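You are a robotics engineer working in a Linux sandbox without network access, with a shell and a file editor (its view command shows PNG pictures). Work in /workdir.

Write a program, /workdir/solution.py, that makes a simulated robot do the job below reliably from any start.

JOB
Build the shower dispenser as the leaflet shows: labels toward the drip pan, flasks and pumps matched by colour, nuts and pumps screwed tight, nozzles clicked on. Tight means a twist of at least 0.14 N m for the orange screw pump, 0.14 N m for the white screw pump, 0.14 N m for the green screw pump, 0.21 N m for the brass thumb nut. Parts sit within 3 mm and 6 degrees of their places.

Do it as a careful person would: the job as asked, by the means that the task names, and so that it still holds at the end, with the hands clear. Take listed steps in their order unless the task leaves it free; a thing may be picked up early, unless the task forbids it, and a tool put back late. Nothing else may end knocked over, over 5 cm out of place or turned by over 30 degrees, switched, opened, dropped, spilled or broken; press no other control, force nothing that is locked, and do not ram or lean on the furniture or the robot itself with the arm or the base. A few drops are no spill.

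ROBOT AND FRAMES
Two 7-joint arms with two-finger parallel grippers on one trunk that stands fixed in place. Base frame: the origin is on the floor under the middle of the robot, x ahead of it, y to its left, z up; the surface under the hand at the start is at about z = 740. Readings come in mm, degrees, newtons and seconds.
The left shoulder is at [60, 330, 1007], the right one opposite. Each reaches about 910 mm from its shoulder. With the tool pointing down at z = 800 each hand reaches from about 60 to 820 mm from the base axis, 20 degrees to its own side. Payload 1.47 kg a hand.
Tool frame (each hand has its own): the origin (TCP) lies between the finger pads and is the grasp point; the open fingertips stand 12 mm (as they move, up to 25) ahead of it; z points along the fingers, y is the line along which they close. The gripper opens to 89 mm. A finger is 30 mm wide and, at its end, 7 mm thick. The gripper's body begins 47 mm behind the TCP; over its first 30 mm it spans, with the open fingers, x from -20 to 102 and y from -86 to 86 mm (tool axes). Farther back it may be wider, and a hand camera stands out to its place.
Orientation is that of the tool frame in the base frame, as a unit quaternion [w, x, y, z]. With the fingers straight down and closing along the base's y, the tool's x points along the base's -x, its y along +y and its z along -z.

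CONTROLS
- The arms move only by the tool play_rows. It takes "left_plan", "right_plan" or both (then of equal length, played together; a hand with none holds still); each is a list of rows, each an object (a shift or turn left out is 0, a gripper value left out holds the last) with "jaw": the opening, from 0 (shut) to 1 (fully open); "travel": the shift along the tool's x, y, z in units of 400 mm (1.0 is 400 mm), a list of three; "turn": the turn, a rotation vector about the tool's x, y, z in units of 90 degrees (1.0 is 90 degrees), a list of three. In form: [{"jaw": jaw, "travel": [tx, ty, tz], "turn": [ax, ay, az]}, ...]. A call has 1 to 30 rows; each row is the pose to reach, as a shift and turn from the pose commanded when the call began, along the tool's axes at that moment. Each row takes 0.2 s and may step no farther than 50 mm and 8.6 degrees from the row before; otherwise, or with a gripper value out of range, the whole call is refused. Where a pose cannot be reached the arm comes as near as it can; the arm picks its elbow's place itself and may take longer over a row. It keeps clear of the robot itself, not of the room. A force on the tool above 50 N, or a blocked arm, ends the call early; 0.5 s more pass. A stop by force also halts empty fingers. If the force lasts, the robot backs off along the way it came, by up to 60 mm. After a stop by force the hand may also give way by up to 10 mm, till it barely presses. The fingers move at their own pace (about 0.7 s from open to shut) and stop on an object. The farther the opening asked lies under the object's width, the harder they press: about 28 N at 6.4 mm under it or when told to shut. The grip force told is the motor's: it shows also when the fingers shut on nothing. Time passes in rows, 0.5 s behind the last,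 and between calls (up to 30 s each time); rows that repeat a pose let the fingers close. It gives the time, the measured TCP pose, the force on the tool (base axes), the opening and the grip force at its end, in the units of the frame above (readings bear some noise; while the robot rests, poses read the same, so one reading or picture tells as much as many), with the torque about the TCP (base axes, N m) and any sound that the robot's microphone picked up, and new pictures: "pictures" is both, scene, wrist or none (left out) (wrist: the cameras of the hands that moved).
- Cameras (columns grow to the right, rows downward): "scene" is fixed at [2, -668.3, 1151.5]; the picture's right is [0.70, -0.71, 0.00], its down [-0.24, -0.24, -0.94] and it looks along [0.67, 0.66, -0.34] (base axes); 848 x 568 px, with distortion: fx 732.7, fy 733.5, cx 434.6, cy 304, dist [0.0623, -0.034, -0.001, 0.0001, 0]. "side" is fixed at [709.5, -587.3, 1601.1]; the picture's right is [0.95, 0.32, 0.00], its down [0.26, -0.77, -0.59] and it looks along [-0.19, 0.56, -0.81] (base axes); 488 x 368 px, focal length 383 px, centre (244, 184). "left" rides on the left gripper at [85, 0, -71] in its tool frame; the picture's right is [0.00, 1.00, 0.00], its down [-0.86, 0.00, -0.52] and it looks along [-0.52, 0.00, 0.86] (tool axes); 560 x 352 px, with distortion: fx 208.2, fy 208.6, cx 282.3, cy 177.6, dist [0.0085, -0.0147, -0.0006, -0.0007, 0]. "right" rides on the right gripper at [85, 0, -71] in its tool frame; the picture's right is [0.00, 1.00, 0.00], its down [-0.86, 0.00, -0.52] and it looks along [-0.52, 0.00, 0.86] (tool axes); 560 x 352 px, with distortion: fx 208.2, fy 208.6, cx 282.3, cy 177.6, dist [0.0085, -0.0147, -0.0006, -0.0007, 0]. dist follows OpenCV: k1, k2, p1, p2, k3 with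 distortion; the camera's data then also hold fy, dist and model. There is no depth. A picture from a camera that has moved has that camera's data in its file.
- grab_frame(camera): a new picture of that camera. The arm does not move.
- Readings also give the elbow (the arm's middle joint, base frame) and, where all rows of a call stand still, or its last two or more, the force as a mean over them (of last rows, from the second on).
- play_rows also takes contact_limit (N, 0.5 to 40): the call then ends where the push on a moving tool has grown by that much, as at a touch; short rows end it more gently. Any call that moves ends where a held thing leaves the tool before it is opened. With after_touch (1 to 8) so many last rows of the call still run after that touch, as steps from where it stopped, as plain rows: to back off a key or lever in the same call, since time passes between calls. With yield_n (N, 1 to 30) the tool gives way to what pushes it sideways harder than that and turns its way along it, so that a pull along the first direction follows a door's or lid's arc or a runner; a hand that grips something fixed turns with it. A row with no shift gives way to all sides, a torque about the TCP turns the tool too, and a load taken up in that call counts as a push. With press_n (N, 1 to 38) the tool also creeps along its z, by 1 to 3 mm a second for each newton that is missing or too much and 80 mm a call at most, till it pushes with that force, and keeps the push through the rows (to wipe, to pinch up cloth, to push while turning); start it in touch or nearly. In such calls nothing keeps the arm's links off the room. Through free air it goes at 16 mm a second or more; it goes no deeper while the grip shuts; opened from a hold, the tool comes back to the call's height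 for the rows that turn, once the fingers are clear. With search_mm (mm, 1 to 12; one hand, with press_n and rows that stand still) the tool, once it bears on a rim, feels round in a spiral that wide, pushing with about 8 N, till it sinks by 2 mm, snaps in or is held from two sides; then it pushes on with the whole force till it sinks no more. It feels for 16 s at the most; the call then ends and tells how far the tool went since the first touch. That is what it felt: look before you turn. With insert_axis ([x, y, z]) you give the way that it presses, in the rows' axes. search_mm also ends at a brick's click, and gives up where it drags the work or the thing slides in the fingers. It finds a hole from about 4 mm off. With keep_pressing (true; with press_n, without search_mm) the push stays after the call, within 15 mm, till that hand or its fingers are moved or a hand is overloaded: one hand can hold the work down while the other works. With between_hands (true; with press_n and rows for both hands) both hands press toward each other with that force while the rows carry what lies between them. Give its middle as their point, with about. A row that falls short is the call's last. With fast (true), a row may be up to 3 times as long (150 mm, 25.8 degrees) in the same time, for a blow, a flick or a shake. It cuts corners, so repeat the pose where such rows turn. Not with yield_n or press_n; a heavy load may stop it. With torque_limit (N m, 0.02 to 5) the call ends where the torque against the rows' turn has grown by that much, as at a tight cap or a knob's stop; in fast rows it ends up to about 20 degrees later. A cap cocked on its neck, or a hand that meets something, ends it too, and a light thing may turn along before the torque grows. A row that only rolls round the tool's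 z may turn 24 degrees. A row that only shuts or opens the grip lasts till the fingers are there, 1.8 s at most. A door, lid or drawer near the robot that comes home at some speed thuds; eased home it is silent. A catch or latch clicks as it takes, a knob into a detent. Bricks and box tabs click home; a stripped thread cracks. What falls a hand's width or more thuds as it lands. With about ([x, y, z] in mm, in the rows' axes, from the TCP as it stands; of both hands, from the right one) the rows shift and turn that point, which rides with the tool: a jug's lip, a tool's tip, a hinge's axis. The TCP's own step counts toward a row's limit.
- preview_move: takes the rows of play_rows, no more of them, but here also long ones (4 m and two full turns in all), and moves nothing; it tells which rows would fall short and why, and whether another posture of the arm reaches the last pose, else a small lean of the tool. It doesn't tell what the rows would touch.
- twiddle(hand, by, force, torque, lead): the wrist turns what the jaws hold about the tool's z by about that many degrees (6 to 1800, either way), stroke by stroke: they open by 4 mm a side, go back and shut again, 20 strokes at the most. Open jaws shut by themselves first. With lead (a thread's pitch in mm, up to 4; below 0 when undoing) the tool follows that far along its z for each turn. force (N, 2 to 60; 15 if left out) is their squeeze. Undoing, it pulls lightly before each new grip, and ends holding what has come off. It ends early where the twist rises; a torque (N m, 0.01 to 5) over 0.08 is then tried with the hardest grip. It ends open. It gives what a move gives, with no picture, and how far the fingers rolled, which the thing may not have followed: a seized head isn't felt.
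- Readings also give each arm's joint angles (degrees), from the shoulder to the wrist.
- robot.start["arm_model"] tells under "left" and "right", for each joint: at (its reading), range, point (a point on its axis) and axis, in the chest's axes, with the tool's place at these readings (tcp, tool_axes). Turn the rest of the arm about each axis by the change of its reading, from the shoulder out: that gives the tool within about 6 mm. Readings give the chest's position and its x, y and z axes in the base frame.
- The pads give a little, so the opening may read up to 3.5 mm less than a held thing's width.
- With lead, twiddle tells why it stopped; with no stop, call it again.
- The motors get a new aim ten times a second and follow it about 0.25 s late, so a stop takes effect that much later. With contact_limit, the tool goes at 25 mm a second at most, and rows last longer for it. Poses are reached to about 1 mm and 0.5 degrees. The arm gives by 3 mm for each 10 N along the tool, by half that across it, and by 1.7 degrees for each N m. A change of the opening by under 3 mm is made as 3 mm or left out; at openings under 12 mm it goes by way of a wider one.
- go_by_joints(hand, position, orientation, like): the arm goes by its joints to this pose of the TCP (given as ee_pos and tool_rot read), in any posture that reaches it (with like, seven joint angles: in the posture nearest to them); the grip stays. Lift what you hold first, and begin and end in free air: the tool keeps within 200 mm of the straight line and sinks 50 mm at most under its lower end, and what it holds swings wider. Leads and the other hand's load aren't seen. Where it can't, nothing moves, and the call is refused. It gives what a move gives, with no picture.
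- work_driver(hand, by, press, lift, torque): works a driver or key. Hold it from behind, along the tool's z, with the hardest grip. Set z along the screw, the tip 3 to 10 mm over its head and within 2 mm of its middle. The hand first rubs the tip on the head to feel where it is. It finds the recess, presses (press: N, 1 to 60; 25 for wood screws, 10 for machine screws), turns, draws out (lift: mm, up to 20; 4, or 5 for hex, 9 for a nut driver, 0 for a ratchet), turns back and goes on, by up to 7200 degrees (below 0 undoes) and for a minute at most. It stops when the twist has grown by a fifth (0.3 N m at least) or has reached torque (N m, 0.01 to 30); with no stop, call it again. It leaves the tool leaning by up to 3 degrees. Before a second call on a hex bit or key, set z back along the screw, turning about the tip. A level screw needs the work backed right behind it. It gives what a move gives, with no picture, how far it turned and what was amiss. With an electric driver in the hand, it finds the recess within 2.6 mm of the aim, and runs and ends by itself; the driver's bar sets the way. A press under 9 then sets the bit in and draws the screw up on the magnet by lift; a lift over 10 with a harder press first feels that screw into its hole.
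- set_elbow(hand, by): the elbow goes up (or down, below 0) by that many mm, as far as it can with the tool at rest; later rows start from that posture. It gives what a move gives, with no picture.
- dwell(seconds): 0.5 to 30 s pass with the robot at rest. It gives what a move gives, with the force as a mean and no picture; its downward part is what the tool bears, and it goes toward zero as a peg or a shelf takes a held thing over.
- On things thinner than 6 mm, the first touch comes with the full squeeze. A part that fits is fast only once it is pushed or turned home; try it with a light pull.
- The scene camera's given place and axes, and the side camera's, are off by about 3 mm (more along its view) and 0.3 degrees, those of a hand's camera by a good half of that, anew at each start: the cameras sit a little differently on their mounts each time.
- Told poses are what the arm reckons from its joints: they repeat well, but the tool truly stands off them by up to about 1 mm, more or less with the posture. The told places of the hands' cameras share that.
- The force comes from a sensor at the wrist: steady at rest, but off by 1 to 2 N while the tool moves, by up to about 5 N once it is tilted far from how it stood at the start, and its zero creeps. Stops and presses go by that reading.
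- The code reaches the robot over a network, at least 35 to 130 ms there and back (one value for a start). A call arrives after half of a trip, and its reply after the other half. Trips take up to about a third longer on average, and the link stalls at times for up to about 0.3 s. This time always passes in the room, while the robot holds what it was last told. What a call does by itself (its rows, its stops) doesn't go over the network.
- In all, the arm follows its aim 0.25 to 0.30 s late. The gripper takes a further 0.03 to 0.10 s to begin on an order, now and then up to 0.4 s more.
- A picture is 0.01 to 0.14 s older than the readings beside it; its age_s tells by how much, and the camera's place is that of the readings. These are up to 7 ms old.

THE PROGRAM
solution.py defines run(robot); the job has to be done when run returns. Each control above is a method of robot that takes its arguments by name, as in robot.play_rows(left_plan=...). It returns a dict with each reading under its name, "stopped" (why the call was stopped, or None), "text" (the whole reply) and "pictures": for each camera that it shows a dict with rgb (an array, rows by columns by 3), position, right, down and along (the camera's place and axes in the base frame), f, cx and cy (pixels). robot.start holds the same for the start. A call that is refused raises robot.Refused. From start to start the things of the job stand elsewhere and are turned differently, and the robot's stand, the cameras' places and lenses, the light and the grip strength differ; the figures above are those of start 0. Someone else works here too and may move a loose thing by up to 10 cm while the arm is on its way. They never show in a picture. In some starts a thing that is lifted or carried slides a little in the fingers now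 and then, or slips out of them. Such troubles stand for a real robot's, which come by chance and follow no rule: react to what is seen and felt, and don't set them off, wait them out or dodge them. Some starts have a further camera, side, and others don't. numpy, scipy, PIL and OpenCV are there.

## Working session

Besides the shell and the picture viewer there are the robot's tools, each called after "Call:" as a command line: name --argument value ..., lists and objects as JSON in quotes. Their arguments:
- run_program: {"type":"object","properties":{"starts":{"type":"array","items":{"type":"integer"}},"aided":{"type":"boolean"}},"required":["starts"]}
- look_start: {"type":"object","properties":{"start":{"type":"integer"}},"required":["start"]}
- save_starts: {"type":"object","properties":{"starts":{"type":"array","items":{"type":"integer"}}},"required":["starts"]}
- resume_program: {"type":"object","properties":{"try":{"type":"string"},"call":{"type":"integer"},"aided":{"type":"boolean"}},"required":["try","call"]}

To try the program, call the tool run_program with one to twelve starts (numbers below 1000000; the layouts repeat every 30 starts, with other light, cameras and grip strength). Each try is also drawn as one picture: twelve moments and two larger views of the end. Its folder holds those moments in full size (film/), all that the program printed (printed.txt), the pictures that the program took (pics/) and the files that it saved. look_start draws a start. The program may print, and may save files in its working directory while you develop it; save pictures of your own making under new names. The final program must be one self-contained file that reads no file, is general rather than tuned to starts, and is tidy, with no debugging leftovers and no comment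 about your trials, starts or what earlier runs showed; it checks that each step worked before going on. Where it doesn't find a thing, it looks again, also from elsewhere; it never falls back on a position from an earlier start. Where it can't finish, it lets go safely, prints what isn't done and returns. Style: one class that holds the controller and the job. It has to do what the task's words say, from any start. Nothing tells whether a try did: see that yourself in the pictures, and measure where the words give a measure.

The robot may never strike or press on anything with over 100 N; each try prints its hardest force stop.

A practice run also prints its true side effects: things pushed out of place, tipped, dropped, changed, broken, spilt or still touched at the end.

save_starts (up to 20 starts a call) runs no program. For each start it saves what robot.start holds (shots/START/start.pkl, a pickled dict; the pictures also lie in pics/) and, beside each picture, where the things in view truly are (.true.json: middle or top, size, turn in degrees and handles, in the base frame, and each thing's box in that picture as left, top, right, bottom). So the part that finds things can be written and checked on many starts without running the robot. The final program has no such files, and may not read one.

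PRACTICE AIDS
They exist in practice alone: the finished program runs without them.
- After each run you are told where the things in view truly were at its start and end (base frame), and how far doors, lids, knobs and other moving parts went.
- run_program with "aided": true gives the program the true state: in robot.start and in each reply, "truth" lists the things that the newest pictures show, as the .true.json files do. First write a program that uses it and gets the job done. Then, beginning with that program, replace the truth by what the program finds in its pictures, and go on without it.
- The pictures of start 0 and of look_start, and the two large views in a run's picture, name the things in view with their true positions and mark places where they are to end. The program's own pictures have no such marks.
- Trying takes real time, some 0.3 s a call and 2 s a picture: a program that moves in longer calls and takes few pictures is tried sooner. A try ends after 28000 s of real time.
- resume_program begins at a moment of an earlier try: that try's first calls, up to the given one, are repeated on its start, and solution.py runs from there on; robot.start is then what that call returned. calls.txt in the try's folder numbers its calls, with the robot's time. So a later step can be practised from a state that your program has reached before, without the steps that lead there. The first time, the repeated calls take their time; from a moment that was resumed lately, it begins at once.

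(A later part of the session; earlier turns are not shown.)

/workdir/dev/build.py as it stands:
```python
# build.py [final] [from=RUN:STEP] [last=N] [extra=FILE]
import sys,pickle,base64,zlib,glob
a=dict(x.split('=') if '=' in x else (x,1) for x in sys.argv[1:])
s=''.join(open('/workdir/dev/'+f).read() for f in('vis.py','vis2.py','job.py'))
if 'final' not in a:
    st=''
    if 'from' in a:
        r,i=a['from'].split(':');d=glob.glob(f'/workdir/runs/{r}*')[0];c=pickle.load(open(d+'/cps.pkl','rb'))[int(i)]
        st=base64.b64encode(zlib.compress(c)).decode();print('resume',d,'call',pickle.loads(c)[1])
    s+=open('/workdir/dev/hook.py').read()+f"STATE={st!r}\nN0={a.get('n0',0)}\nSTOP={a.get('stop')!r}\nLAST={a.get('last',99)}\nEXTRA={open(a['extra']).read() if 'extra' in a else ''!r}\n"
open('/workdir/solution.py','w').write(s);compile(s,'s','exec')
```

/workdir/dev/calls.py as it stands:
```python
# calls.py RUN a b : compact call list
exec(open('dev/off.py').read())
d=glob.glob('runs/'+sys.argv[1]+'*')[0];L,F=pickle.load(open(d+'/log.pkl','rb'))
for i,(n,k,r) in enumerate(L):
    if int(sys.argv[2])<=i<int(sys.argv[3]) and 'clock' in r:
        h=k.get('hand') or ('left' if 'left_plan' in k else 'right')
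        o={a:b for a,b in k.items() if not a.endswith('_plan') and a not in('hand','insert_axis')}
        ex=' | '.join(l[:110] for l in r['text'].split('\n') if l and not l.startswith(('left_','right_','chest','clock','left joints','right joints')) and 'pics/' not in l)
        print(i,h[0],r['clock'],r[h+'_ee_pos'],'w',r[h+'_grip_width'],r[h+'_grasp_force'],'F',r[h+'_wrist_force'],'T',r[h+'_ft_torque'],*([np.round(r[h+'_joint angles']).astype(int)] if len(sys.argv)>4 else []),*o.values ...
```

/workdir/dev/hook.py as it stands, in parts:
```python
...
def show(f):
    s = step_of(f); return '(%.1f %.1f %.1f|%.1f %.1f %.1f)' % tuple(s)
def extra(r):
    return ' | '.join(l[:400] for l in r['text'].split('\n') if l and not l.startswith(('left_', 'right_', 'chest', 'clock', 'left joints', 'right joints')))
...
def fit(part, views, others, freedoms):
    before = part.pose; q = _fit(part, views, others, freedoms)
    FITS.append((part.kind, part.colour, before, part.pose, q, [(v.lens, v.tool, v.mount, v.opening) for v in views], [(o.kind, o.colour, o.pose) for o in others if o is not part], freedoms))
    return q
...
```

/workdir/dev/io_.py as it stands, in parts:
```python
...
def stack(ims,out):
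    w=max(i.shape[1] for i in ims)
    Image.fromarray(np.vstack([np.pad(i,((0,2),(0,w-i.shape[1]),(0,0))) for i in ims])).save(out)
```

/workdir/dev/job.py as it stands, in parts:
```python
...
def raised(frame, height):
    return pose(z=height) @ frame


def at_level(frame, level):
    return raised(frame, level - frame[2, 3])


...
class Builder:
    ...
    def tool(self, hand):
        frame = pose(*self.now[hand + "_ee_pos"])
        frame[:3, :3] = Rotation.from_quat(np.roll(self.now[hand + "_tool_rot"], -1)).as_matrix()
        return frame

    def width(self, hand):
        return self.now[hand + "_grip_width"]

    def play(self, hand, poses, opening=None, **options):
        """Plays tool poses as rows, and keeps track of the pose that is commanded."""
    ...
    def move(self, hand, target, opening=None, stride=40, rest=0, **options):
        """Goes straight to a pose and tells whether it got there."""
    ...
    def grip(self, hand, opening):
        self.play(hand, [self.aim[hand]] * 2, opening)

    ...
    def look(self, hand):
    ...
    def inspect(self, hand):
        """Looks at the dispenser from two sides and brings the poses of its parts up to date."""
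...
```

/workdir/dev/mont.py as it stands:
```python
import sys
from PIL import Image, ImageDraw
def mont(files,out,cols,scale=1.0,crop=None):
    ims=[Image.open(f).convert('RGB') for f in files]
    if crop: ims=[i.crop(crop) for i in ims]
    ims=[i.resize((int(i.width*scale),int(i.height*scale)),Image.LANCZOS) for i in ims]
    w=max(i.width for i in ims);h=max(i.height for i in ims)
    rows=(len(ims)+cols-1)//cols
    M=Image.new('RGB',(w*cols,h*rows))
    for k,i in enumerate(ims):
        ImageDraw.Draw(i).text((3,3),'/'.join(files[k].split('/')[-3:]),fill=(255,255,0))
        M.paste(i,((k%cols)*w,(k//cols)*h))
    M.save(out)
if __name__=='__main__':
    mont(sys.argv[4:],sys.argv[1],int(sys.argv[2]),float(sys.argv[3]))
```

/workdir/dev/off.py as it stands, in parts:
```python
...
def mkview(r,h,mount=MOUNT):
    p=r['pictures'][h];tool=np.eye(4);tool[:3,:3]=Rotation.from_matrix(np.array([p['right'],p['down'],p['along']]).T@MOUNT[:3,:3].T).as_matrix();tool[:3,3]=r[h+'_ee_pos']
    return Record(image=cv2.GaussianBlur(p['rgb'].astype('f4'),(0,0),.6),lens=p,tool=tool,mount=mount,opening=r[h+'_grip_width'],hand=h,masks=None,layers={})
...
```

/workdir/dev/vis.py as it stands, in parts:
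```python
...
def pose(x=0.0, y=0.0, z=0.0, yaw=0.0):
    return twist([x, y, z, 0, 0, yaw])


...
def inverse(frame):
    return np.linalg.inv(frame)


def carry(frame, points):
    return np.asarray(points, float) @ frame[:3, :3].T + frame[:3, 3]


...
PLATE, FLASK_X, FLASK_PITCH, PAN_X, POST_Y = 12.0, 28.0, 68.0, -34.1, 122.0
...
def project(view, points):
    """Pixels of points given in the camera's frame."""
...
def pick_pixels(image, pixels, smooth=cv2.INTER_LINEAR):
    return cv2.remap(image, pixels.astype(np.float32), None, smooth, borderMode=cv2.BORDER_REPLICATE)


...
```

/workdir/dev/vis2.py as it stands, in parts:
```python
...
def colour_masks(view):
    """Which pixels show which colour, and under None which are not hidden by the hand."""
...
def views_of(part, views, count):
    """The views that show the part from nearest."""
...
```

```bash
cd /workdir && ls runs/014_start9/pics runs/014_start9/film && python3 dev/calls.py 014_start9 8 30 && python3 dev/mont.py v/a.png 2 1.2 runs/014_start9/pics/*right.png
```

```text
runs/014_start9/film:
00_667s.png
01_705s.png
02_705s.png
03_747s.png
04_747s.png
05_791s.png
06_791s.png
07_833s.png
08_833s.png
09_878s.png
10_878s.png
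11_894s.png

runs/014_start9/pics:
399_right.json
399_right.png
412_right.json
412_right.png
418_right.json
418_right.png
420_right.json
420_right.png
8 r 875.6 [617.2, -62.0, 924.3] w 22.7 28.4 F [0.7, 0.6, 0.9] T [-0.03, 0.08, -0.02] 
9 r 877.9 [617.6, -61.5, 924.1] w 22.7 27.9 F [0.7, 0.4, 0.7] T [0.01, 0.05, -0.02] 8 stopped in row 8 (right hand): the force on the tool changed by as much as was asked; the commanded pose now l
10 r 879.1 [617.6, -61.6, 924.1] w 22.7 27.8 F [0.7, 0.4, 0.7] T [-0.02, 0.08, -0.02] 
11 r 880.1 [617.6, -61.6, 924.1] w 22.7 27.7 F [0.6, 0.4, 0.6] T [-0.02, 0.06, -0.02] wrist 
12 r 881.8 [617.3, -61.7, 929.0] w 22.7 27.8 F [0.5, 0.2, 0.2] T [-0.03, 0.06, -0.03] 
13 r 883.9 [617.1, -61.7, 930.1] w 22.7 27.6 F [0.3, 0.2, 0.2] T [-0.03, 0.04, -0.03] 
14 r 885.1 [617.2, -61.6, 930.2] w 32.3 0.1 F [0.5, 0.2, 0.2] T [-0.02, 0.06, -0.03] heard: thud
15 r 886.1 [617.3, -61.4, 974.8] w 32.3 0.0 F [0.6, 0.3, 0.1] T [-0.04, 0.08, -0.02] 
16 r 888.8 [564.2, 17.4, 975.3] w 88.8 0.1 F [0.5, 0.3, 0.3] T [-0.04, 0.07, -0.02] 
17 r 889.8 [564.4, 17.2, 975.8] w 88.8 0.0 F [0.4, 0.1, 0.4] T [-0.02, 0.05, -0.02] wrist 
18 r 892.7 [579.8, -2.8, 975.1] w 88.8 0.1 F [0.6, -0.1, 0.4] T [0.0, 0.09, -0.02] 
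19 r 893.7 [579.5, -2.6, 975.4] w 88.8 0.1 F [0.4, 0.2, 0.2] T [-0.03, 0.04, -0.01] wrist 
```

View /workdir/v/a.png

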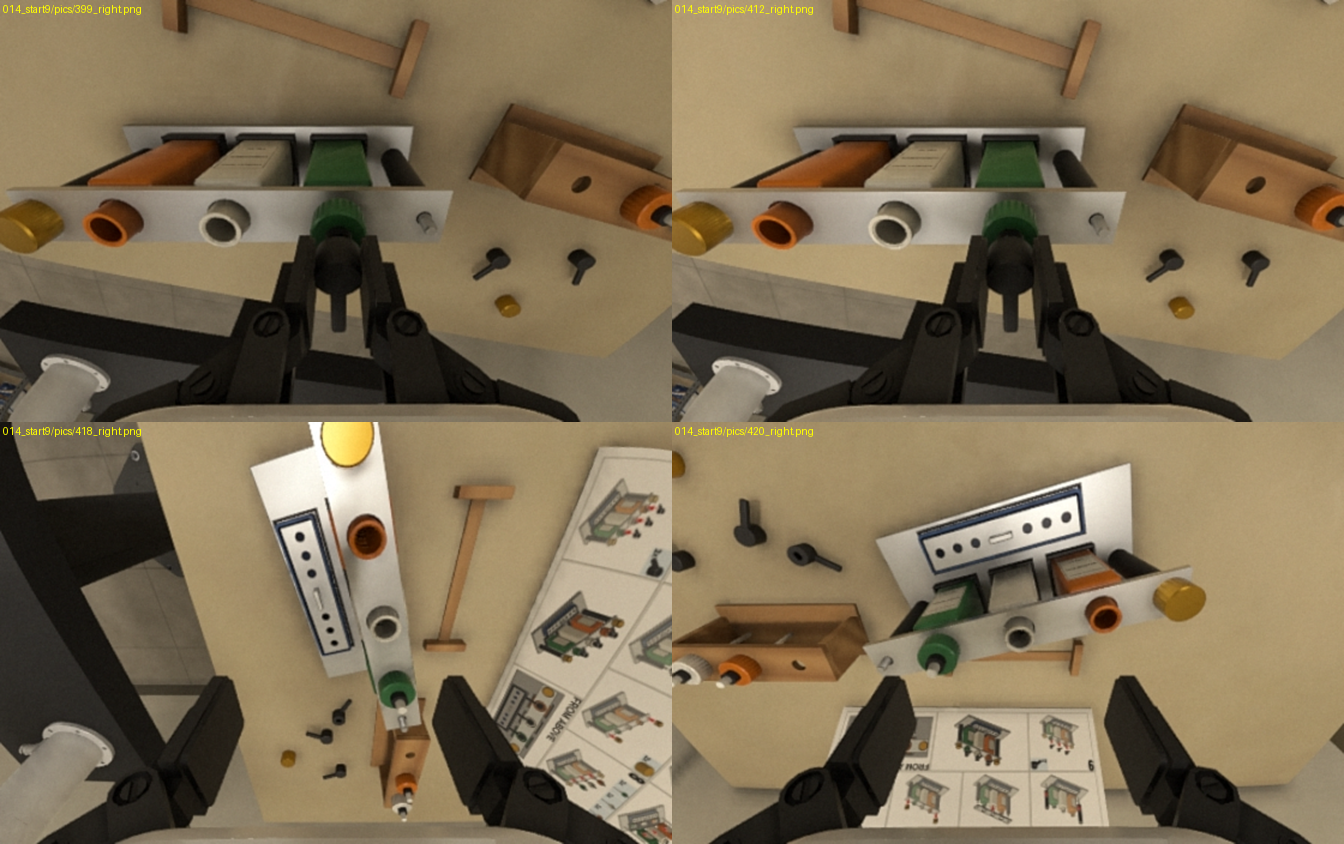

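```bash
cd /workdir && cat > dev/e1.py <<'EOF'
g=globals();g['b']=b
h='right';g['h']=h
part=b.held;g['part']=part
def st(t):
    print(t,b.now['clock'],b.now[h+'_ee_pos'],b.now[h+'_wrist_force'],b.now[h+'_ft_torque'],b.width(h),extra(b.now)[:200])
g['st']=st
st('start')
for n in (5,10,15,20,25,30,35,38):
    b.play(h,[b.aim[h]]*6,press_n=n);st(n)
b.look(h);st('look')
b.play(h,[raised(b.aim[h],z) for z in np.arange(1,12,1.)],contact_limit=4);st('up')
b.play(h,[b.aim[h]]*3);st('rest')
b.held=None
b.grip(h,32);st('open');b.move(h,raised(b.aim[h],45));V=b.inspect(h)
q=fit(part,V,b.parts,np.diag([1,1,3,0,0,3]));print(show(inverse(b.base.pose)@part.pose),q)
EOF
python3 dev/build.py from=013_start9:200 extra=dev/e1.py
```

```text
resume /workdir/runs/013_start9 call 345
```

Call:
resume_program --try "013_start9" --call 345

```text
start 9: the program ran to its end; ended at 891 s after 18 calls; force stops 0; side effects: none; picture: runs/015_start9/film.png
truly, at the start (base frame, mm): dispenser base middle [573.0, -2.0, 809.0], turned -75.0 degrees; square shampoo flask middle [697.0, 381.0, 803.0], turned -121.0 degrees; square conditioner flask middle [629.0, 238.0, 803.0], turned -111.0 degrees; square body wash flask middle [780.0, 218.0, 803.0], turned -115.0 degrees; yoke plate middle [715.0, 0.0, 759.0], turned -90.0 degrees; post sleeve middle [568.0, 233.0, 793.0], turned -118.0 degrees; post sleeve middle [640.0, 342.0, 793.0], turned -80.0 degrees; blue drip pan middle [493.0, 272.0, 750.0], turned -105.0 degrees; drip grid middle [438.0, 54.0, 755.0], turned -91.0 degrees; orange screw pump middle [670.0, -300.0, 803.0], turned -90.0 degrees; black nozzle middle [539.0, -230.0, 749.0], turned -95.0 degrees; white screw pump middle [670.0, -360.0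, 803.0], turned -90.0 degrees; black nozzle middle [530.0, -288.0, 749.0], turned -114.0 degrees; green screw pump middle [670.0, -240.0, 803.0], turned -90.0 degrees; black nozzle middle [556.0, -408.0, 749.0], turned -67.0 degrees; brass thumb nut middle [441.0, -260.0, 750.0], turned -56.0 degrees
truly, at the end (base frame, mm): dispenser base middle [572.0, -2.0, 809.0], turned -75.0 degrees; square shampoo flask middle [583.0, 70.0, 816.0], turned -75.0 degrees; square conditioner flask middle [601.0, 5.0, 816.0], turned 105.0 degrees; square body wash flask middle [618.0, -60.0, 815.0], turned -75.0 degrees; yoke plate middle [601.0, 6.0, 861.0], turned -75.0 degrees; post sleeve middle [632.0, -113.0, 805.0], turned -43.0 degrees; post sleeve middle [570.0, 123.0, 805.0], turned -65.0 degrees; blue drip pan middle [540.0, -11.0, 762.0], turned -75.0 degrees; drip grid middle [542.0, -11.0, 771.0], turned -75.0 degrees; orange screw pump middle [670.0, -300.0, 803.0], turned -90.0 degrees; black nozzle middle [604.0, -64.0, 900.0], turned -74.0 degrees; white screw pump middle [670.0, -360.0, 803.0], turned -90.0 degrees; black nozzle middle [530.0, -288.0, 749.0], turned -114.0 degrees; green screw pump middle [618.0, -60.0, 848.0], turned -75.0 degrees; black nozzle middle [556.0, -408.0, 749.0], turned -67.0 degrees; brass thumb nut middle [569.0, 123.0, 874.0], turned -7.0 degrees
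start 860.0 [618.1, -61.2, 926.1] [0.5, 0.0, -0.2] [0.0, 0.09, -0.02] 22.7 
5 861.9 [618.1, -61.3, 925.8] [0.0, 0.1, 5.0] [-0.03, 0.11, -0.03] 22.7 
10 863.7 [618.4, -61.0, 923.9] [-0.8, -0.3, 8.9] [-0.03, 0.1, -0.03] 22.7 
15 865.5 [619.5, -60.0, 923.6] [-1.4, -1.1, 14.8] [-0.07, 0.12, -0.03] 22.7 
20 867.6 [620.0, -59.8, 922.5] [-2.0, -1.3, 19.6] [-0.08, 0.14, -0.04] 22.7 
25 869.4 [620.3, -59.5, 918.2] [-3.1, -2.2, 23.9] [-0.11, 0.19, -0.02] 22.7 heard: snap
30 871.2 [620.9, -59.3, 917.4] [-4.9, -3.1, 28.7] [-0.1, 0.17, 0.0] 22.7 
35 873.1 [622.2, -58.7, 911.2] [-3.6, -2.3, 30.6] [-0.11, 0.11, -0.02] 22.7 
38 874.9 [622.5, -58.8, 908.7] [-5.5, -4.2, 38.4] [-0.25, 0.28, -0.02] 22.4 
look 876.0 [622.5, -58.8, 908.7] [-5.6, -4.1, 38.4] [-0.25, 0.26, -0.02] 22.4 
up 878.8 [622.4, -58.9, 908.8] [-0.9, -1.9, 24.0] [-0.09, -0.03, 0.01] 22.4 
rest 880.0 [622.3, -58.9, 908.8] [-1.1, -1.9, 24.0] [-0.1, -0.01, 0.02] 22.4 
open 881.7 [622.9, -58.5, 908.0] [0.5, 0.3, 0.5] [-0.04, 0.07, -0.02] 32.0 
  base (-0.0 -0.1 -0.2|-0.0 -0.0 0.0) 0.82
(32.5 -67.1 146.8|-0.2 -1.6 3.0) 0.16697063794316133
end call 363
```

```bash
cd /workdir
python3 - <<'EOF'
import pickle
L,F=pickle.load(open('runs/015_start9/log.pkl','rb'))
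print(L[4][2]['text'])
print(L[4][2].keys())
EOF
python3 dev/mont.py v/a.png 2 1.2 runs/015_start9/pics/*right.png
```

```text
clock: 869.4
left_ee_pos: [399.3, 399.7, 1100.4]
left_tool_rot: [0.0, -0.341, 0.94, 0.001]
left_wrist_force: [0.0, -0.1, -0.4]
left_mean force: [0.04, 0.01, -0.29]
left_ft_torque: [0.01, 0.01, 0.0]
left_grip_width: 88.8
left_grasp_force: 0.1
left_joint angles: [-6.0, -25.0, -4.2, 119.1, -1.9, 85.9, -149.8]
left_elbow: [-16.9, 326.0, 1295.0]
right_ee_pos: [620.3, -59.5, 918.2]
right_tool_rot: [-0.004, 0.991, 0.13, 0.012]
right_wrist_force: [-3.1, -2.2, 23.9]
right_mean force: [-2.64, -1.82, 21.55]
right_ft_torque: [-0.11, 0.19, -0.02]
right_grip_width: 22.7
right_grasp_force: 27.9
right_joint angles: [12.2, 32.3, 18.2, 82.6, -10.6, 65.4, 17.0]
right_elbow: [251.0, -271.8, 1228.0]
right joints allow a turn about the tool's z of: [170.0, -210.0]
chest position: [-0.5, -0.1, 1007.0]
chest axes: [[1.0, 0.0, 0.0006], [0.0, 1.0, 0.0], [-0.0006, 0.0, 1.0]]
heard: snap
dict_keys(['stopped', 'text', 'clock', 'left_ee_pos', 'left_tool_rot', 'left_wrist_force', 'left_mean force', 'left_ft_torque', 'left_grip_width', 'left_grasp_force', 'left_joint angles', 'left_elbow', 'right_ee_pos', 'right_tool_rot', 'right_wrist_force', 'right_mean force', 'right_ft_torque', 'right_grip_width', 'right_grasp_force', 'right_joint angles', 'right_elbow', "right joints allow a turn about the tool's z of", 'chest position', 'chest axes', 'heard', 'pictures'])
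```

View /workdir/v/a.png

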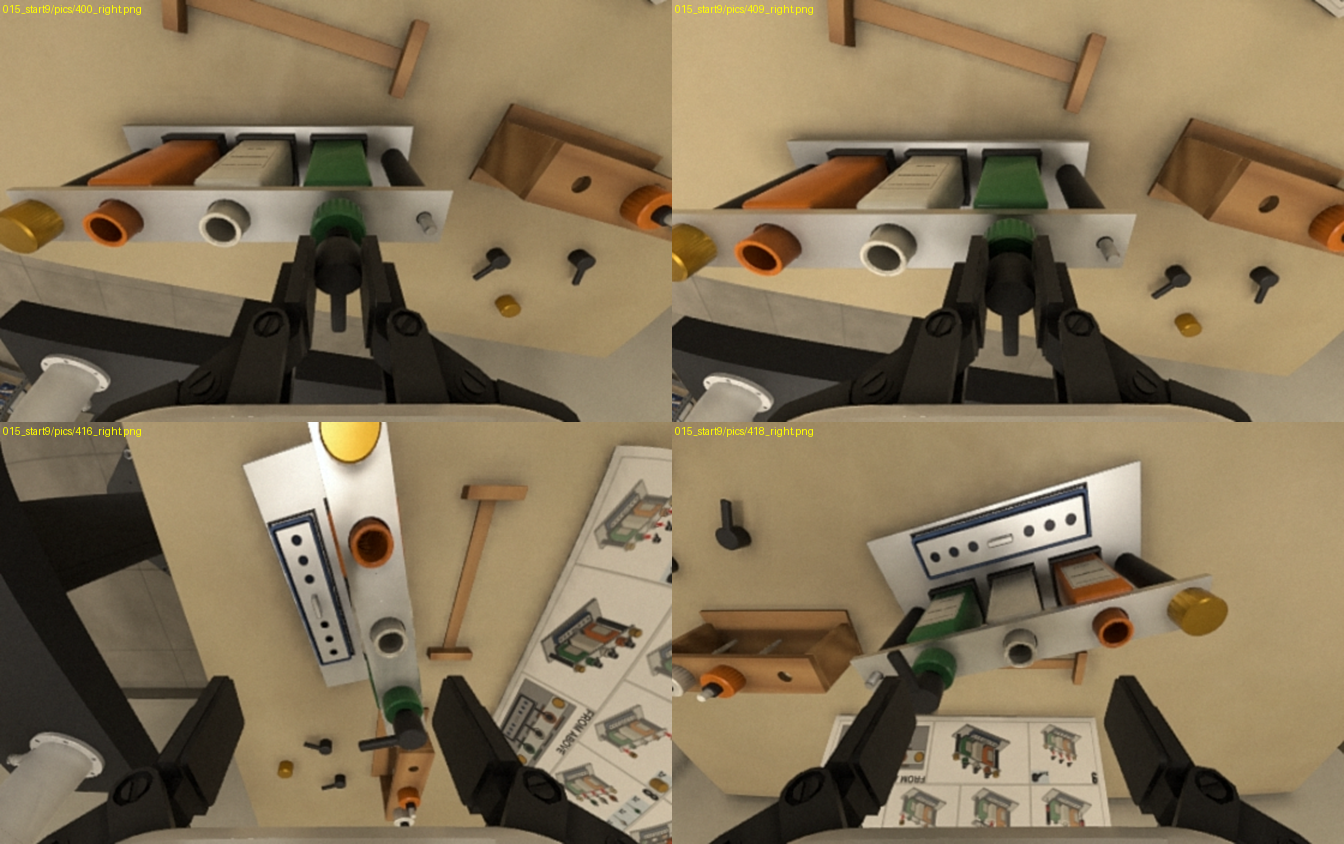

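```bash
cd /workdir && cat > dev/e1.py <<'EOF'
g=globals();g['b']=b
h='right';g['h']=h
part=b.held;g['part']=part
def st(t):
    print(t,b.now['clock'],b.now[h+'_ee_pos'],b.now[h+'_wrist_force'],b.width(h),b.now.get('heard'),b.now['stopped'] and b.now['stopped'][:30])
g['st']=st
a=raised(b.aim[h],4);g['a']=a
for dx,dy in ((3,0),(2,0),(1,0),(-1,0),(-2,0),(-3,0),(0,3),(0,2),(0,1),(0,-1),(0,-2),(0,-3),(0,0)):
    b.move(h,at_level(b.aim[h],a[2,3]),stride=5)
    t=pose(dx,dy,0)@a;g['t']=t
    b.move(h,t,rest=1)
    b.play(h,[raised(t,-z) for z in np.arange(1,14,1.)],contact_limit=10);st((dx,dy))
b.held=None
b.grip(h,30);st('open');b.move(h,raised(b.aim[h],30));b.look(h);b.grip(h,0);st('shut')
b.move(h,raised(b.aim[h],-20),stride=5,contact_limit=4);st('touch')
b.play(h,[b.aim[h]]*10,press_n=36);st('press')
b.move(h,raised(b.aim[h],45));st('up');V=b.inspect(h)
part.pose=b.base.pose@pose(FLASK_X,-68,151)
q=fit(part,V,b.parts,np.diag([1,1,3,0,0,3]));print(show(inverse(b.base.pose)@part.pose),q)
t=b.aim[h]
r=robot.preview_move(right_plan=[{'travel':[0,0,-.1]},{'travel':[-1.5,0,0]},{'travel':[0,0,0],'turn':[0,.8,0]}]);print({k:v for k,v in r.items()})
b.now=robot.set_elbow(hand=h,by=200);print(b.now['right_joint angles'],extra(b.now))
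EOF
python3 dev/build.py from=013_start9:200 extra=dev/e1.py
```

```text
resume /workdir/runs/013_start9 call 345
```

Call:
resume_program --try "013_start9" --call 345

```text
start 9: the program ran to its end; ended at 953 s after 53 calls; force stops 0; side effects: none; picture: runs/016_start9/film.png
truly, at the start (base frame, mm): dispenser base middle [573.0, -2.0, 809.0], turned -75.0 degrees; square shampoo flask middle [697.0, 381.0, 803.0], turned -121.0 degrees; square conditioner flask middle [629.0, 238.0, 803.0], turned -111.0 degrees; square body wash flask middle [780.0, 218.0, 803.0], turned -115.0 degrees; yoke plate middle [715.0, 0.0, 759.0], turned -90.0 degrees; post sleeve middle [568.0, 233.0, 793.0], turned -118.0 degrees; post sleeve middle [640.0, 342.0, 793.0], turned -80.0 degrees; blue drip pan middle [493.0, 272.0, 750.0], turned -105.0 degrees; drip grid middle [438.0, 54.0, 755.0], turned -91.0 degrees; orange screw pump middle [670.0, -300.0, 803.0], turned -90.0 degrees; black nozzle middle [539.0, -230.0, 749.0], turned -95.0 degrees; white screw pump middle [670.0, -360.0, 803.0], turned -90.0 degrees; black nozzle middle [530.0, -288.0, 749.0], turned -114.0 degrees; green screw pump middle [670.0, -240.0, 803.0], turned -90.0 degrees; black nozzle middle [556.0, -408.0, 749.0], turned -67.0 degrees; brass thumb nut middle [441.0, -260.0, 750.0], turned -56.0 degrees
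truly, at the end (base frame, mm): dispenser base middle [572.0, -2.0, 809.0], turned -75.0 degrees; square shampoo flask middle [583.0, 70.0, 816.0], turned -75.0 degrees; square conditioner flask middle [601.0, 5.0, 816.0], turned 105.0 degrees; square body wash flask middle [618.0, -60.0, 815.0], turned -75.0 degrees; yoke plate middle [601.0, 6.0, 861.0], turned -75.0 degrees; post sleeve middle [632.0, -113.0, 805.0], turned -43.0 degrees; post sleeve middle [570.0, 123.0, 805.0], turned -65.0 degrees; blue drip pan middle [540.0, -11.0, 762.0], turned -75.0 degrees; drip grid middle [542.0, -11.0, 771.0], turned -75.0 degrees; orange screw pump middle [670.0, -300.0, 803.0], turned -90.0 degrees; black nozzle middle [604.0, -64.0, 900.0], turned -74.0 degrees; white screw pump middle [670.0, -360.0, 803.0], turned -90.0 degrees; black nozzle middle [530.0, -288.0, 749.0], turned -114.0 degrees; green screw pump middle [618.0, -60.0, 848.0], turned -75.0 degrees; black nozzle middle [556.0, -408.0, 749.0], turned -67.0 degrees; brass thumb nut middle [569.0, 123.0, 874.0], turned -7.0 degrees
(3, 0) 864.8 [621.0, -61.0, 928.4] [0.2, 0.1, 1.2] 22.7 None stopped in row 11 (right hand)
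(2, 0) 870.0 [620.9, -60.7, 924.4] [-0.8, -0.5, 9.6] 22.7 None None
(1, 0) 875.3 [620.1, -60.8, 925.4] [-0.5, -0.1, 7.4] 22.7 None None
(-1, 0) 880.6 [617.5, -60.8, 924.1] [0.6, 0.0, 1.4] 22.7 None stopped in row 13 (right hand)
(-2, 0) 886.8 [615.9, -61.7, 924.7] [0.6, 0.2, 1.8] 22.7 None stopped in row 13 (right hand)
(-3, 0) 892.7 [615.3, -60.8, 928.4] [0.3, 0.0, 1.1] 22.7 None stopped in row 12 (right hand)
(0, 3) 897.5 [618.5, -57.7, 928.4] [0.3, 0.0, 1.3] 22.7 None stopped in row 11 (right hand)
(0, 2) 902.9 [618.6, -59.7, 924.2] [0.4, -0.3, 1.1] 22.7 None stopped in row 13 (right hand)
(0, 1) 909.8 [618.3, -59.9, 924.3] [-0.4, -1.5, 9.5] 22.7 None None
(0, -1) 915.1 [619.1, -61.4, 925.6] [-0.6, 0.7, 6.9] 22.7 None None
(0, -2) 919.7 [618.3, -63.2, 928.3] [0.3, 0.3, 1.3] 22.7 None stopped in row 11 (right hand)
(0, -3) 924.4 [617.5, -64.1, 928.3] [0.3, 0.1, 1.1] 22.7 None stopped in row 11 (right hand)
(0, 0) 929.8 [618.1, -61.2, 924.2] [0.6, 0.2, 0.6] 22.7 None stopped in row 13 (right hand)
open 931.0 [618.2, -61.1, 924.2] [0.6, 0.1, 0.3] 30.4 None None
shut 935.7 [617.9, -60.6, 953.8] [0.6, 0.1, 0.4] 0.0 None None
touch 937.6 [619.0, -60.9, 938.1] [0.4, 0.1, 1.2] 0.0 None stopped in row 5 (right hand):
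press 940.3 [620.0, -59.4, 932.1] [-7.9, -5.2, 36.3] 0.0 snap None
up 941.5 [618.6, -60.8, 949.9] [0.4, -0.1, 1.0] 0.0 None None
  base (-0.0 -0.1 -0.1|-0.0 -0.0 0.0) 0.84
(27.7 -67.5 151.6|-0.0 -0.0 2.1) 0.8165273933169427
{'stopped': None, 'text': 'right hand would fall short: row 2, 3 (row 2: the arm is stretched; short by 528.0 mm and 0.0 degrees; no clear posture reaches the last pose from here)', 'right hand would fall short': 'row 2, 3 (row 2: the arm is stretched; short by 528.0 mm and 0.0 degrees; no clear posture reaches the last pose from here)', 'pictures': {}}
[19.3, 29.8, 17.9, 77.5, -9.0, 73.9, -142.5] right hand out of reach, approached as far as the arm can: row 1
end call 398
```

```bash
cd /workdir && timeout 550 python3 dev/tsurvey.py | grep -v base
```

```text
    [[nan, 5.5, nan, nan], [5.7, nan, nan, nan], [0.4, nan, nan, 3.3]]
    [[nan, 0.5, nan, nan], [4.1, 0.5, nan, nan], [3.6, 0.5, nan, nan]]
    [[0.3, nan, nan, 6.5], [0.4, nan, nan, 7.5], [5.3, 0.5, nan, nan]]
    [[4.4, 1.2, nan, nan], [6.3, 0.7, nan, nan], [0.6, nan, nan, 4.3]]
    [[6.0, 0.5, nan, nan], [0.0, nan, nan, 9.6], [4.6, 0.5, nan, nan]]
    [[5.9, 1.1, nan, nan], [7.5, 0.9, nan, nan], [5.3, 0.6, nan, nan]]
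    [[4.7, 0.4, nan, nan], [0.4, nan, nan, 5.8], [0.6, nan, nan, 2.9]]
    [[1.0, nan, nan, 4.5], [10.2, 1.6, nan, nan], [0.6, 3.8, 0.5, nan]]
    [[7.7, 0.8, nan, nan], [10.7, 0.8, nan, nan], [0.5, nan, 0.4, 4.0]]
    [[4.3, 0.6, nan, nan], [7.4, 0.5, nan, nan], [0.6, nan, nan, 3.9]]
    [[6.9, 1.0, nan, nan], [nan, 1.0, nan, nan], [4.9, nan, nan, nan]]
    [[nan, 0.9, nan, nan], [6.9, 1.0, nan, nan], [nan, 0.5, nan, nan]]
```

```bash
cd /workdir
python3 dev/calls.py 016_start9 42 53 j; python3 dev/calls.py 008_start0 0 400 j | awk '{print}' | sed -n '1,400p' | grep -o '^[0-9]* [lr] .*' | awk 'NR%6==0' | cut -c1-150 | head -50
```

```text
42 r 935.7 [617.9, -60.6, 953.8] w 0.0 20.8 F [0.6, 0.1, 0.4] T [-0.02, 0.09, -0.02] [13 32 17 77 -9 73 16] 
43 r 937.6 [619.0, -60.9, 938.1] w 0.0 22.0 F [0.4, 0.1, 1.2] T [-0.02, 0.07, -0.02] [13 32 17 79 -9 70 16] 4 stopped in row 5 (right hand): the force on the tool changed by as much as was asked; the commanded pose now l
44 r 940.3 [620.0, -59.4, 932.1] w 0.0 22.2 F [-7.9, -5.2, 36.3] T [-0.26, 0.56, 0.01] [ 13  32  17  80 -10  68  16] 36 heard: snap
45 r 941.5 [618.6, -60.8, 949.9] w 0.0 20.9 F [0.4, -0.1, 1.0] T [0.01, 0.06, -0.02] [14 32 17 78 -9 72 16] 
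46 r 942.3 [618.4, -60.8, 961.6] w 0.0 20.6 F [0.7, 0.1, 0.1] T [-0.02, 0.09, -0.02] [14 31 17 76 -9 74 16] 
47 r 945.0 [564.3, 17.4, 969.4] w 88.8 0.0 F [0.5, 0.1, 0.3] T [-0.01, 0.06, -0.02] [ 13  32  30  77 -16  75 -46] 
48 r 946.0 [564.3, 17.2, 969.4] w 88.8 0.1 F [0.5, 0.1, 0.3] T [-0.02, 0.07, -0.01] [ 13  32  30  77 -16  75 -46] wrist 
49 r 948.9 [579.8, -2.2, 969.1] w 88.8 0.1 F [0.5, -0.1, 0.3] T [0.0, 0.06, -0.01] [   2   36   44   77  -25   77 -134] 
50 r 949.9 [579.4, -2.1, 968.9] w 88.8 0.0 F [0.5, 0.2, 0.5] T [-0.02, 0.06, -0.02] [   2   36   44   77  -25   77 -134] wrist 
52 r 952.8 [579.4, -2.1, 969.2] w 88.8 0.1 F [0.5, 0.2, 0.4] T [-0.03, 0.07, -0.01] [  19   30   18   78   -9   74 -142] 200 right hand out of reach, approached as far as the arm can: row 1
5 l 9.4 [590.3, 280.6, 980.5] w 88.7 0.0 F [0.1, 0.0, 0.1] T [0.01, 0.02, -0.01] [ 26  12 -22 100   5  68 -88] 
11 l 22.9 [569.4, 13.2, 949.9] w 88.7 0.1 F [-0.1, 0.1, 0.0] T [-0.02, -0.01, 0.0] [  38   26   -7   85    4   69 -101] 
17 r 33.8 [620.6, -290.0, 999.8] w 88.7 0.1 F [-0.5, 0.1, 0.2] T [-0.02, -0.09, 0.0] [ 133  -34 -111   88  -31   80 -141] 
23 r 46.1 [539.1, -20.4, 949.6] w 88.7 0.0 F [-0.1, -0.3, 0.0] T [0.03, -0.02, 0.0] [ 166  -34 -118   92  -31   73   53] 
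29 l 87.3 [591.1, -59.5, 933.9] w 88.7 0.0 F [0.0, 0.2, -0.3] T [-0.03, 0.0, 0.01] [ 34  41   3  64  -2  75 -53] 
35 l 99.4 [515.2, 329.4, 798.3] w 54.1 0.1 F [-0.4, 0.0, -0.1] T [0.0, -0.06, 0.0] [  1  13  -1 131   0  35 -91] 
41 l 107.1 [515.0, 330.0, 932.0] w 0.0 22.1 F [-0.1, 0.3, -0.2] T [-0.04, -0.01, 0.0] [  0  -1   0 124   0  57 -91] 
47 l 116.2 [567.1, -41.9, 793.1] w 50.3 0.1 F [-0.2, 0.1, 0.0] T [-0.01, -0.03, 0.0] [ 27  43  12  86 -10  52 -46] 
53 l 124.5 [606.1, -40.4, 933.6] w 88.4 0.1 F [-0.3, -0.3, 0.4] T [0.04, -0.04, 0.0] [  17   44   29   64  -20   77 -136] wrist 
59 l 135.1 [445.9, 27.1, 783.9] w 6.1 27.1 F [-0.1, -0.2, 0.8] T [-0.07, 0.0, 0.0] [ 18  22  20 124 -12  36 -49] 
65 l 144.2 [567.8, -40.9, 821.8] w 6.1 27.7 F [0.0, 0.3, -1.0] T [-0.04, 0.0, 0.0] [ 24  41  16  85 -13  56 -45] wrist 
71 l 151.7 [592.0, -60.3, 931.6] w 88.4 0.1 F [0.3, 0.0, -0.1] T [-0.01, 0.05, 0.0] [ 26  42  18  63 -12  76 -48] 
77 l 164.1 [716.3, 7.9, 799.6] w 50.3 0.0 F [0.3, -0.2, 0.2] T [0.03, 0.04, -0.01] [ 11  60  17  60  12  54 -78] 
83 l 172.4 [715.0, 8.2, 923.8] w 38.1 28.2 F [-0.1, 0.2, -1.4] T [-0.02, -0.01, 0.0] [ 11  53  17  52  10  68 -73] 
89 l 182.0 [490.0, 306.6, 924.7] w 46.2 0.0 F [-0.1, -0.1, -0.2] T [0.01, 0.0, 0.0] [ -18   -6   10  134   33   54 -103] 
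95 l 192.1 [754.7, 353.9, 838.0] w 43.9 27.7 F [0.4, 0.5, -0.1] T [-0.08, 0.07, -0.03] [-12  49   8  70  16  56 -80] 
101 l 202.0 [627.0, 30.7, 869.5] w 43.9 27.4 F [-0.2, 0.4, -0.8] T [-0.06, -0.02, 0.01] [  8  34  19  92  10  47 -72] wrist 
107 l 209.7 [591.8, -59.7, 934.0] w 88.4 0.1 F [0.0, -0.6, 0.0] T [0.07, 0.01, 0.0] [ 28  42  13  63  -9  76 -49] 
113 l 220.8 [645.3, 188.2, 907.7] w 56.4 0.0 F [0.0, -0.6, -0.3] T [0.07, 0.02, 0.0] [ -2  29  16  89   0  63 -90] 
119 l 230.7 [644.4, 188.4, 987.8] w 43.9 28.1 F [0.2, -0.1, -0.9] T [0.01, 0.02, 0.0] [ -2  27  17  80   0  75 -89] 
125 l 240.8 [629.5, -38.5, 850.1] w 52.4 0.1 F [0.1, 0.1, 0.0] T [-0.01, 0.02, 0.0] [ 20  46  17  73  -6  58 -54] 
131 l 249.2 [607.0, -39.6, 934.6] w 88.4 0.0 F [0.0, 0.2, -0.4] T [-0.03, 0.01, 0.0] [  17   45   30   62  -21   78 -136] wrist 
137 l 263.2 [722.7, 245.8, 839.2] w 43.9 27.9 F [0.1, -0.1, 0.7] T [0.07, 0.02, 0.0] [-10  42  16  83  10  49 -75] 
143 l 273.4 [632.8, -104.5, 870.8] w 43.9 27.9 F [-0.1, 0.1, -0.4] T [0.0, -0.02, 0.01] [ 19  49  22  68   0  53 -55] wrist 
149 l 297.7 [627.3, -106.9, 885.6] w 52.4 0.1 F [0.2, 0.0, 0.1] T [0.01, 0.03, -0.01] [ 19  49  23  67   0  56 -55] 
155 l 311.2 [400.0, 399.1, 1099.9] w 88.4 0.0 F [0.2, 0.0, 0.1] T [0.0, 0.03, 0.0] [ -23  -26    9  119    4   86 -156] 
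161 r 323.1 [504.5, 86.0, 929.4] w 88.7 0.1 F [-0.4, -0.1, 0.4] T [0.02, -0.06, 0.0] [ 175  -65  -92   80  -66   92 -105] wrist 
167 r 329.9 [502.6, 87.0, 933.5] w 0.0 22.9 F [-0.2, 0.0, 0.2] T [0.01, -0.03, 0.0] [ 175  -64  -93   80  -64   92 -105] wrist 
173 r 342.6 [679.9, -204.0, 935.5] w 0.0 23.0 F [-0.5, -0.1, 0.4] T [0.01, -0.08, 0.0] [150 -64 -97  71 -63  92 -98] wrist 
179 r 352.0 [606.6, -39.8, 933.4] w 88.7 0.0 F [-0.3, -0.1, 0.5] T [0.01, -0.05, 0.0] [ 163  -65  -93   76  -65   93 -121] wrist 
185 l 370.6 [586.0, 269.3, 928.8] w 88.4 0.0 F [0.4, -0.2, -0.1] T [0.02, 0.07, 0.0] [ -34   18   46  107  -14   61 -118] 
191 l 378.4 [585.9, 269.3, 847.8] w 22.4 27.4 F [0.6, -0.3, -0.9] T [0.05, 0.08, 0.0] [ -33   26   43  112  -22   51 -113] 
197 l 392.5 [624.9, 82.2, 849.6] w 22.4 27.8 F [0.3, 0.7, 1.0] T [-0.07, 0.03, 0.01] [ -7  43  41  87 -30  62 -92] 6 stopped in row 7 (left hand): the
203 l 399.6 [591.3, -59.2, 933.5] w 88.7 0.1 F [0.4, -0.1, 0.3] T [0.02, 0.06, 0.0] [ 17  46  34  63 -24  78 -42] wrist 
209 l 411.5 [489.3, 301.7, 785.3] w 49.6 0.2 F [0.1, 0.1, 0.4] T [-0.02, 0.02, 0.0] [-35  15  38 137 -17  33 -59] wrist 
215 l 420.3 [630.6, -39.2, 935.9] w 38.1 28.0 F [0.3, 0.1, -1.4] T [-0.01, 0.02, 0.01] [ 15  53  40  51 -31  84 -43] 
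```

```bash
cd /workdir && cat > dev/q.py <<'EOF'
exec(open('dev/off.py').read())
ims=[]
for d in sorted(glob.glob('runs/005_start*')):
    V=[mkview(r,h) for n,k,r in pickle.load(open(d+'/log.pkl','rb')) for h in r['pictures']]
    P,M=pickle.load(open(d+'/parts.pkl','rb'))
    for v,m in zip(V,M): v.mount=m
    base=P[0];o=[]
    g=np.stack(np.meshgrid(np.arange(-12,12.1,2),np.arange(-12,12.1,2),[PLATE]),-1).reshape(1,-1,3)
    for c in('orange','green'):
        o.append([round(max(pick_pixels(colour_masks(v)[c],project(v,carry(inverse(v.tool@v.mount)@base.pose@pose(FLASK_X,y),g))).mean() for v in views_of(base,V,4)),2) for y in(68,0,-68)])
    print(d,o)
    v=V[5];G=np.stack(np.meshgrid(np.arange(200,-200,-1.),np.arange(180,-70,-1.)),-1)[...,::-1]
    ims.append(pick_pixels(v.image,project(v,carry(inverse(v.tool@v.mount)@base.pose,np.dstack([G,np.full(G.shape[:2],12.)])))).clip(0,255).astype('u1'))
cv2.imwrite('v/a.png',np.vstack([np.hstack(ims[i:i+3]) for i in(0,3)])[...,::-1])
EOF
python3 dev/q.py
```

```text
runs/005_start0 [[np.float32(0.76), np.float32(0.0), np.float32(0.0)], [np.float32(0.0), np.float32(0.0), np.float32(0.84)]]
runs/005_start1 [[np.float32(0.41), np.float32(0.0), np.float32(0.0)], [np.float32(0.0), np.float32(0.0), np.float32(0.85)]]
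runs/005_start12 [[np.float32(0.8), np.float32(0.0), np.float32(0.0)], [np.float32(0.0), np.float32(0.0), np.float32(0.86)]]
runs/005_start14 [[np.float32(0.48), np.float32(0.0), np.float32(0.0)], [np.float32(0.0), np.float32(0.0), np.float32(0.86)]]
runs/005_start16 [[np.float32(0.76), np.float32(0.0), np.float32(0.0)], [np.float32(0.0), np.float32(0.0), np.float32(0.83)]]
runs/005_start2 [[np.float32(0.77), np.float32(0.0), np.float32(0.0)], [np.float32(0.0), np.float32(0.0), np.float32(0.86)]]
runs/005_start20 [[np.float32(0.68), np.float32(0.0), np.float32(0.0)], [np.float32(0.0), np.float32(0.0), np.float32(0.82)]]
runs/005_start23 [[np.float32(0.75), np.float32(0.0), np.float32(0.0)], [np.float32(0.0), np.float32(0.0), np.float32(0.86)]]
runs/005_start24 [[np.float32(0.79), np.float32(0.0), np.float32(0.0)], [np.float32(0.0), np.float32(0.0), np.float32(0.86)]]
runs/005_start28 [[np.float32(0.69), np.float32(0.0), np.float32(0.0)], [np.float32(0.0), np.float32(0.0), np.float32(0.86)]]
runs/005_start3 [[np.float32(0.69), np.float32(0.0), np.float32(0.0)], [np.float32(0.0), np.float32(0.0), np.float32(0.85)]]
runs/005_start9 [[np.float32(0.74), np.float32(0.0), np.float32(0.0)], [np.float32(0.0), np.float32(0.0), np.float32(0.85)]]
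```

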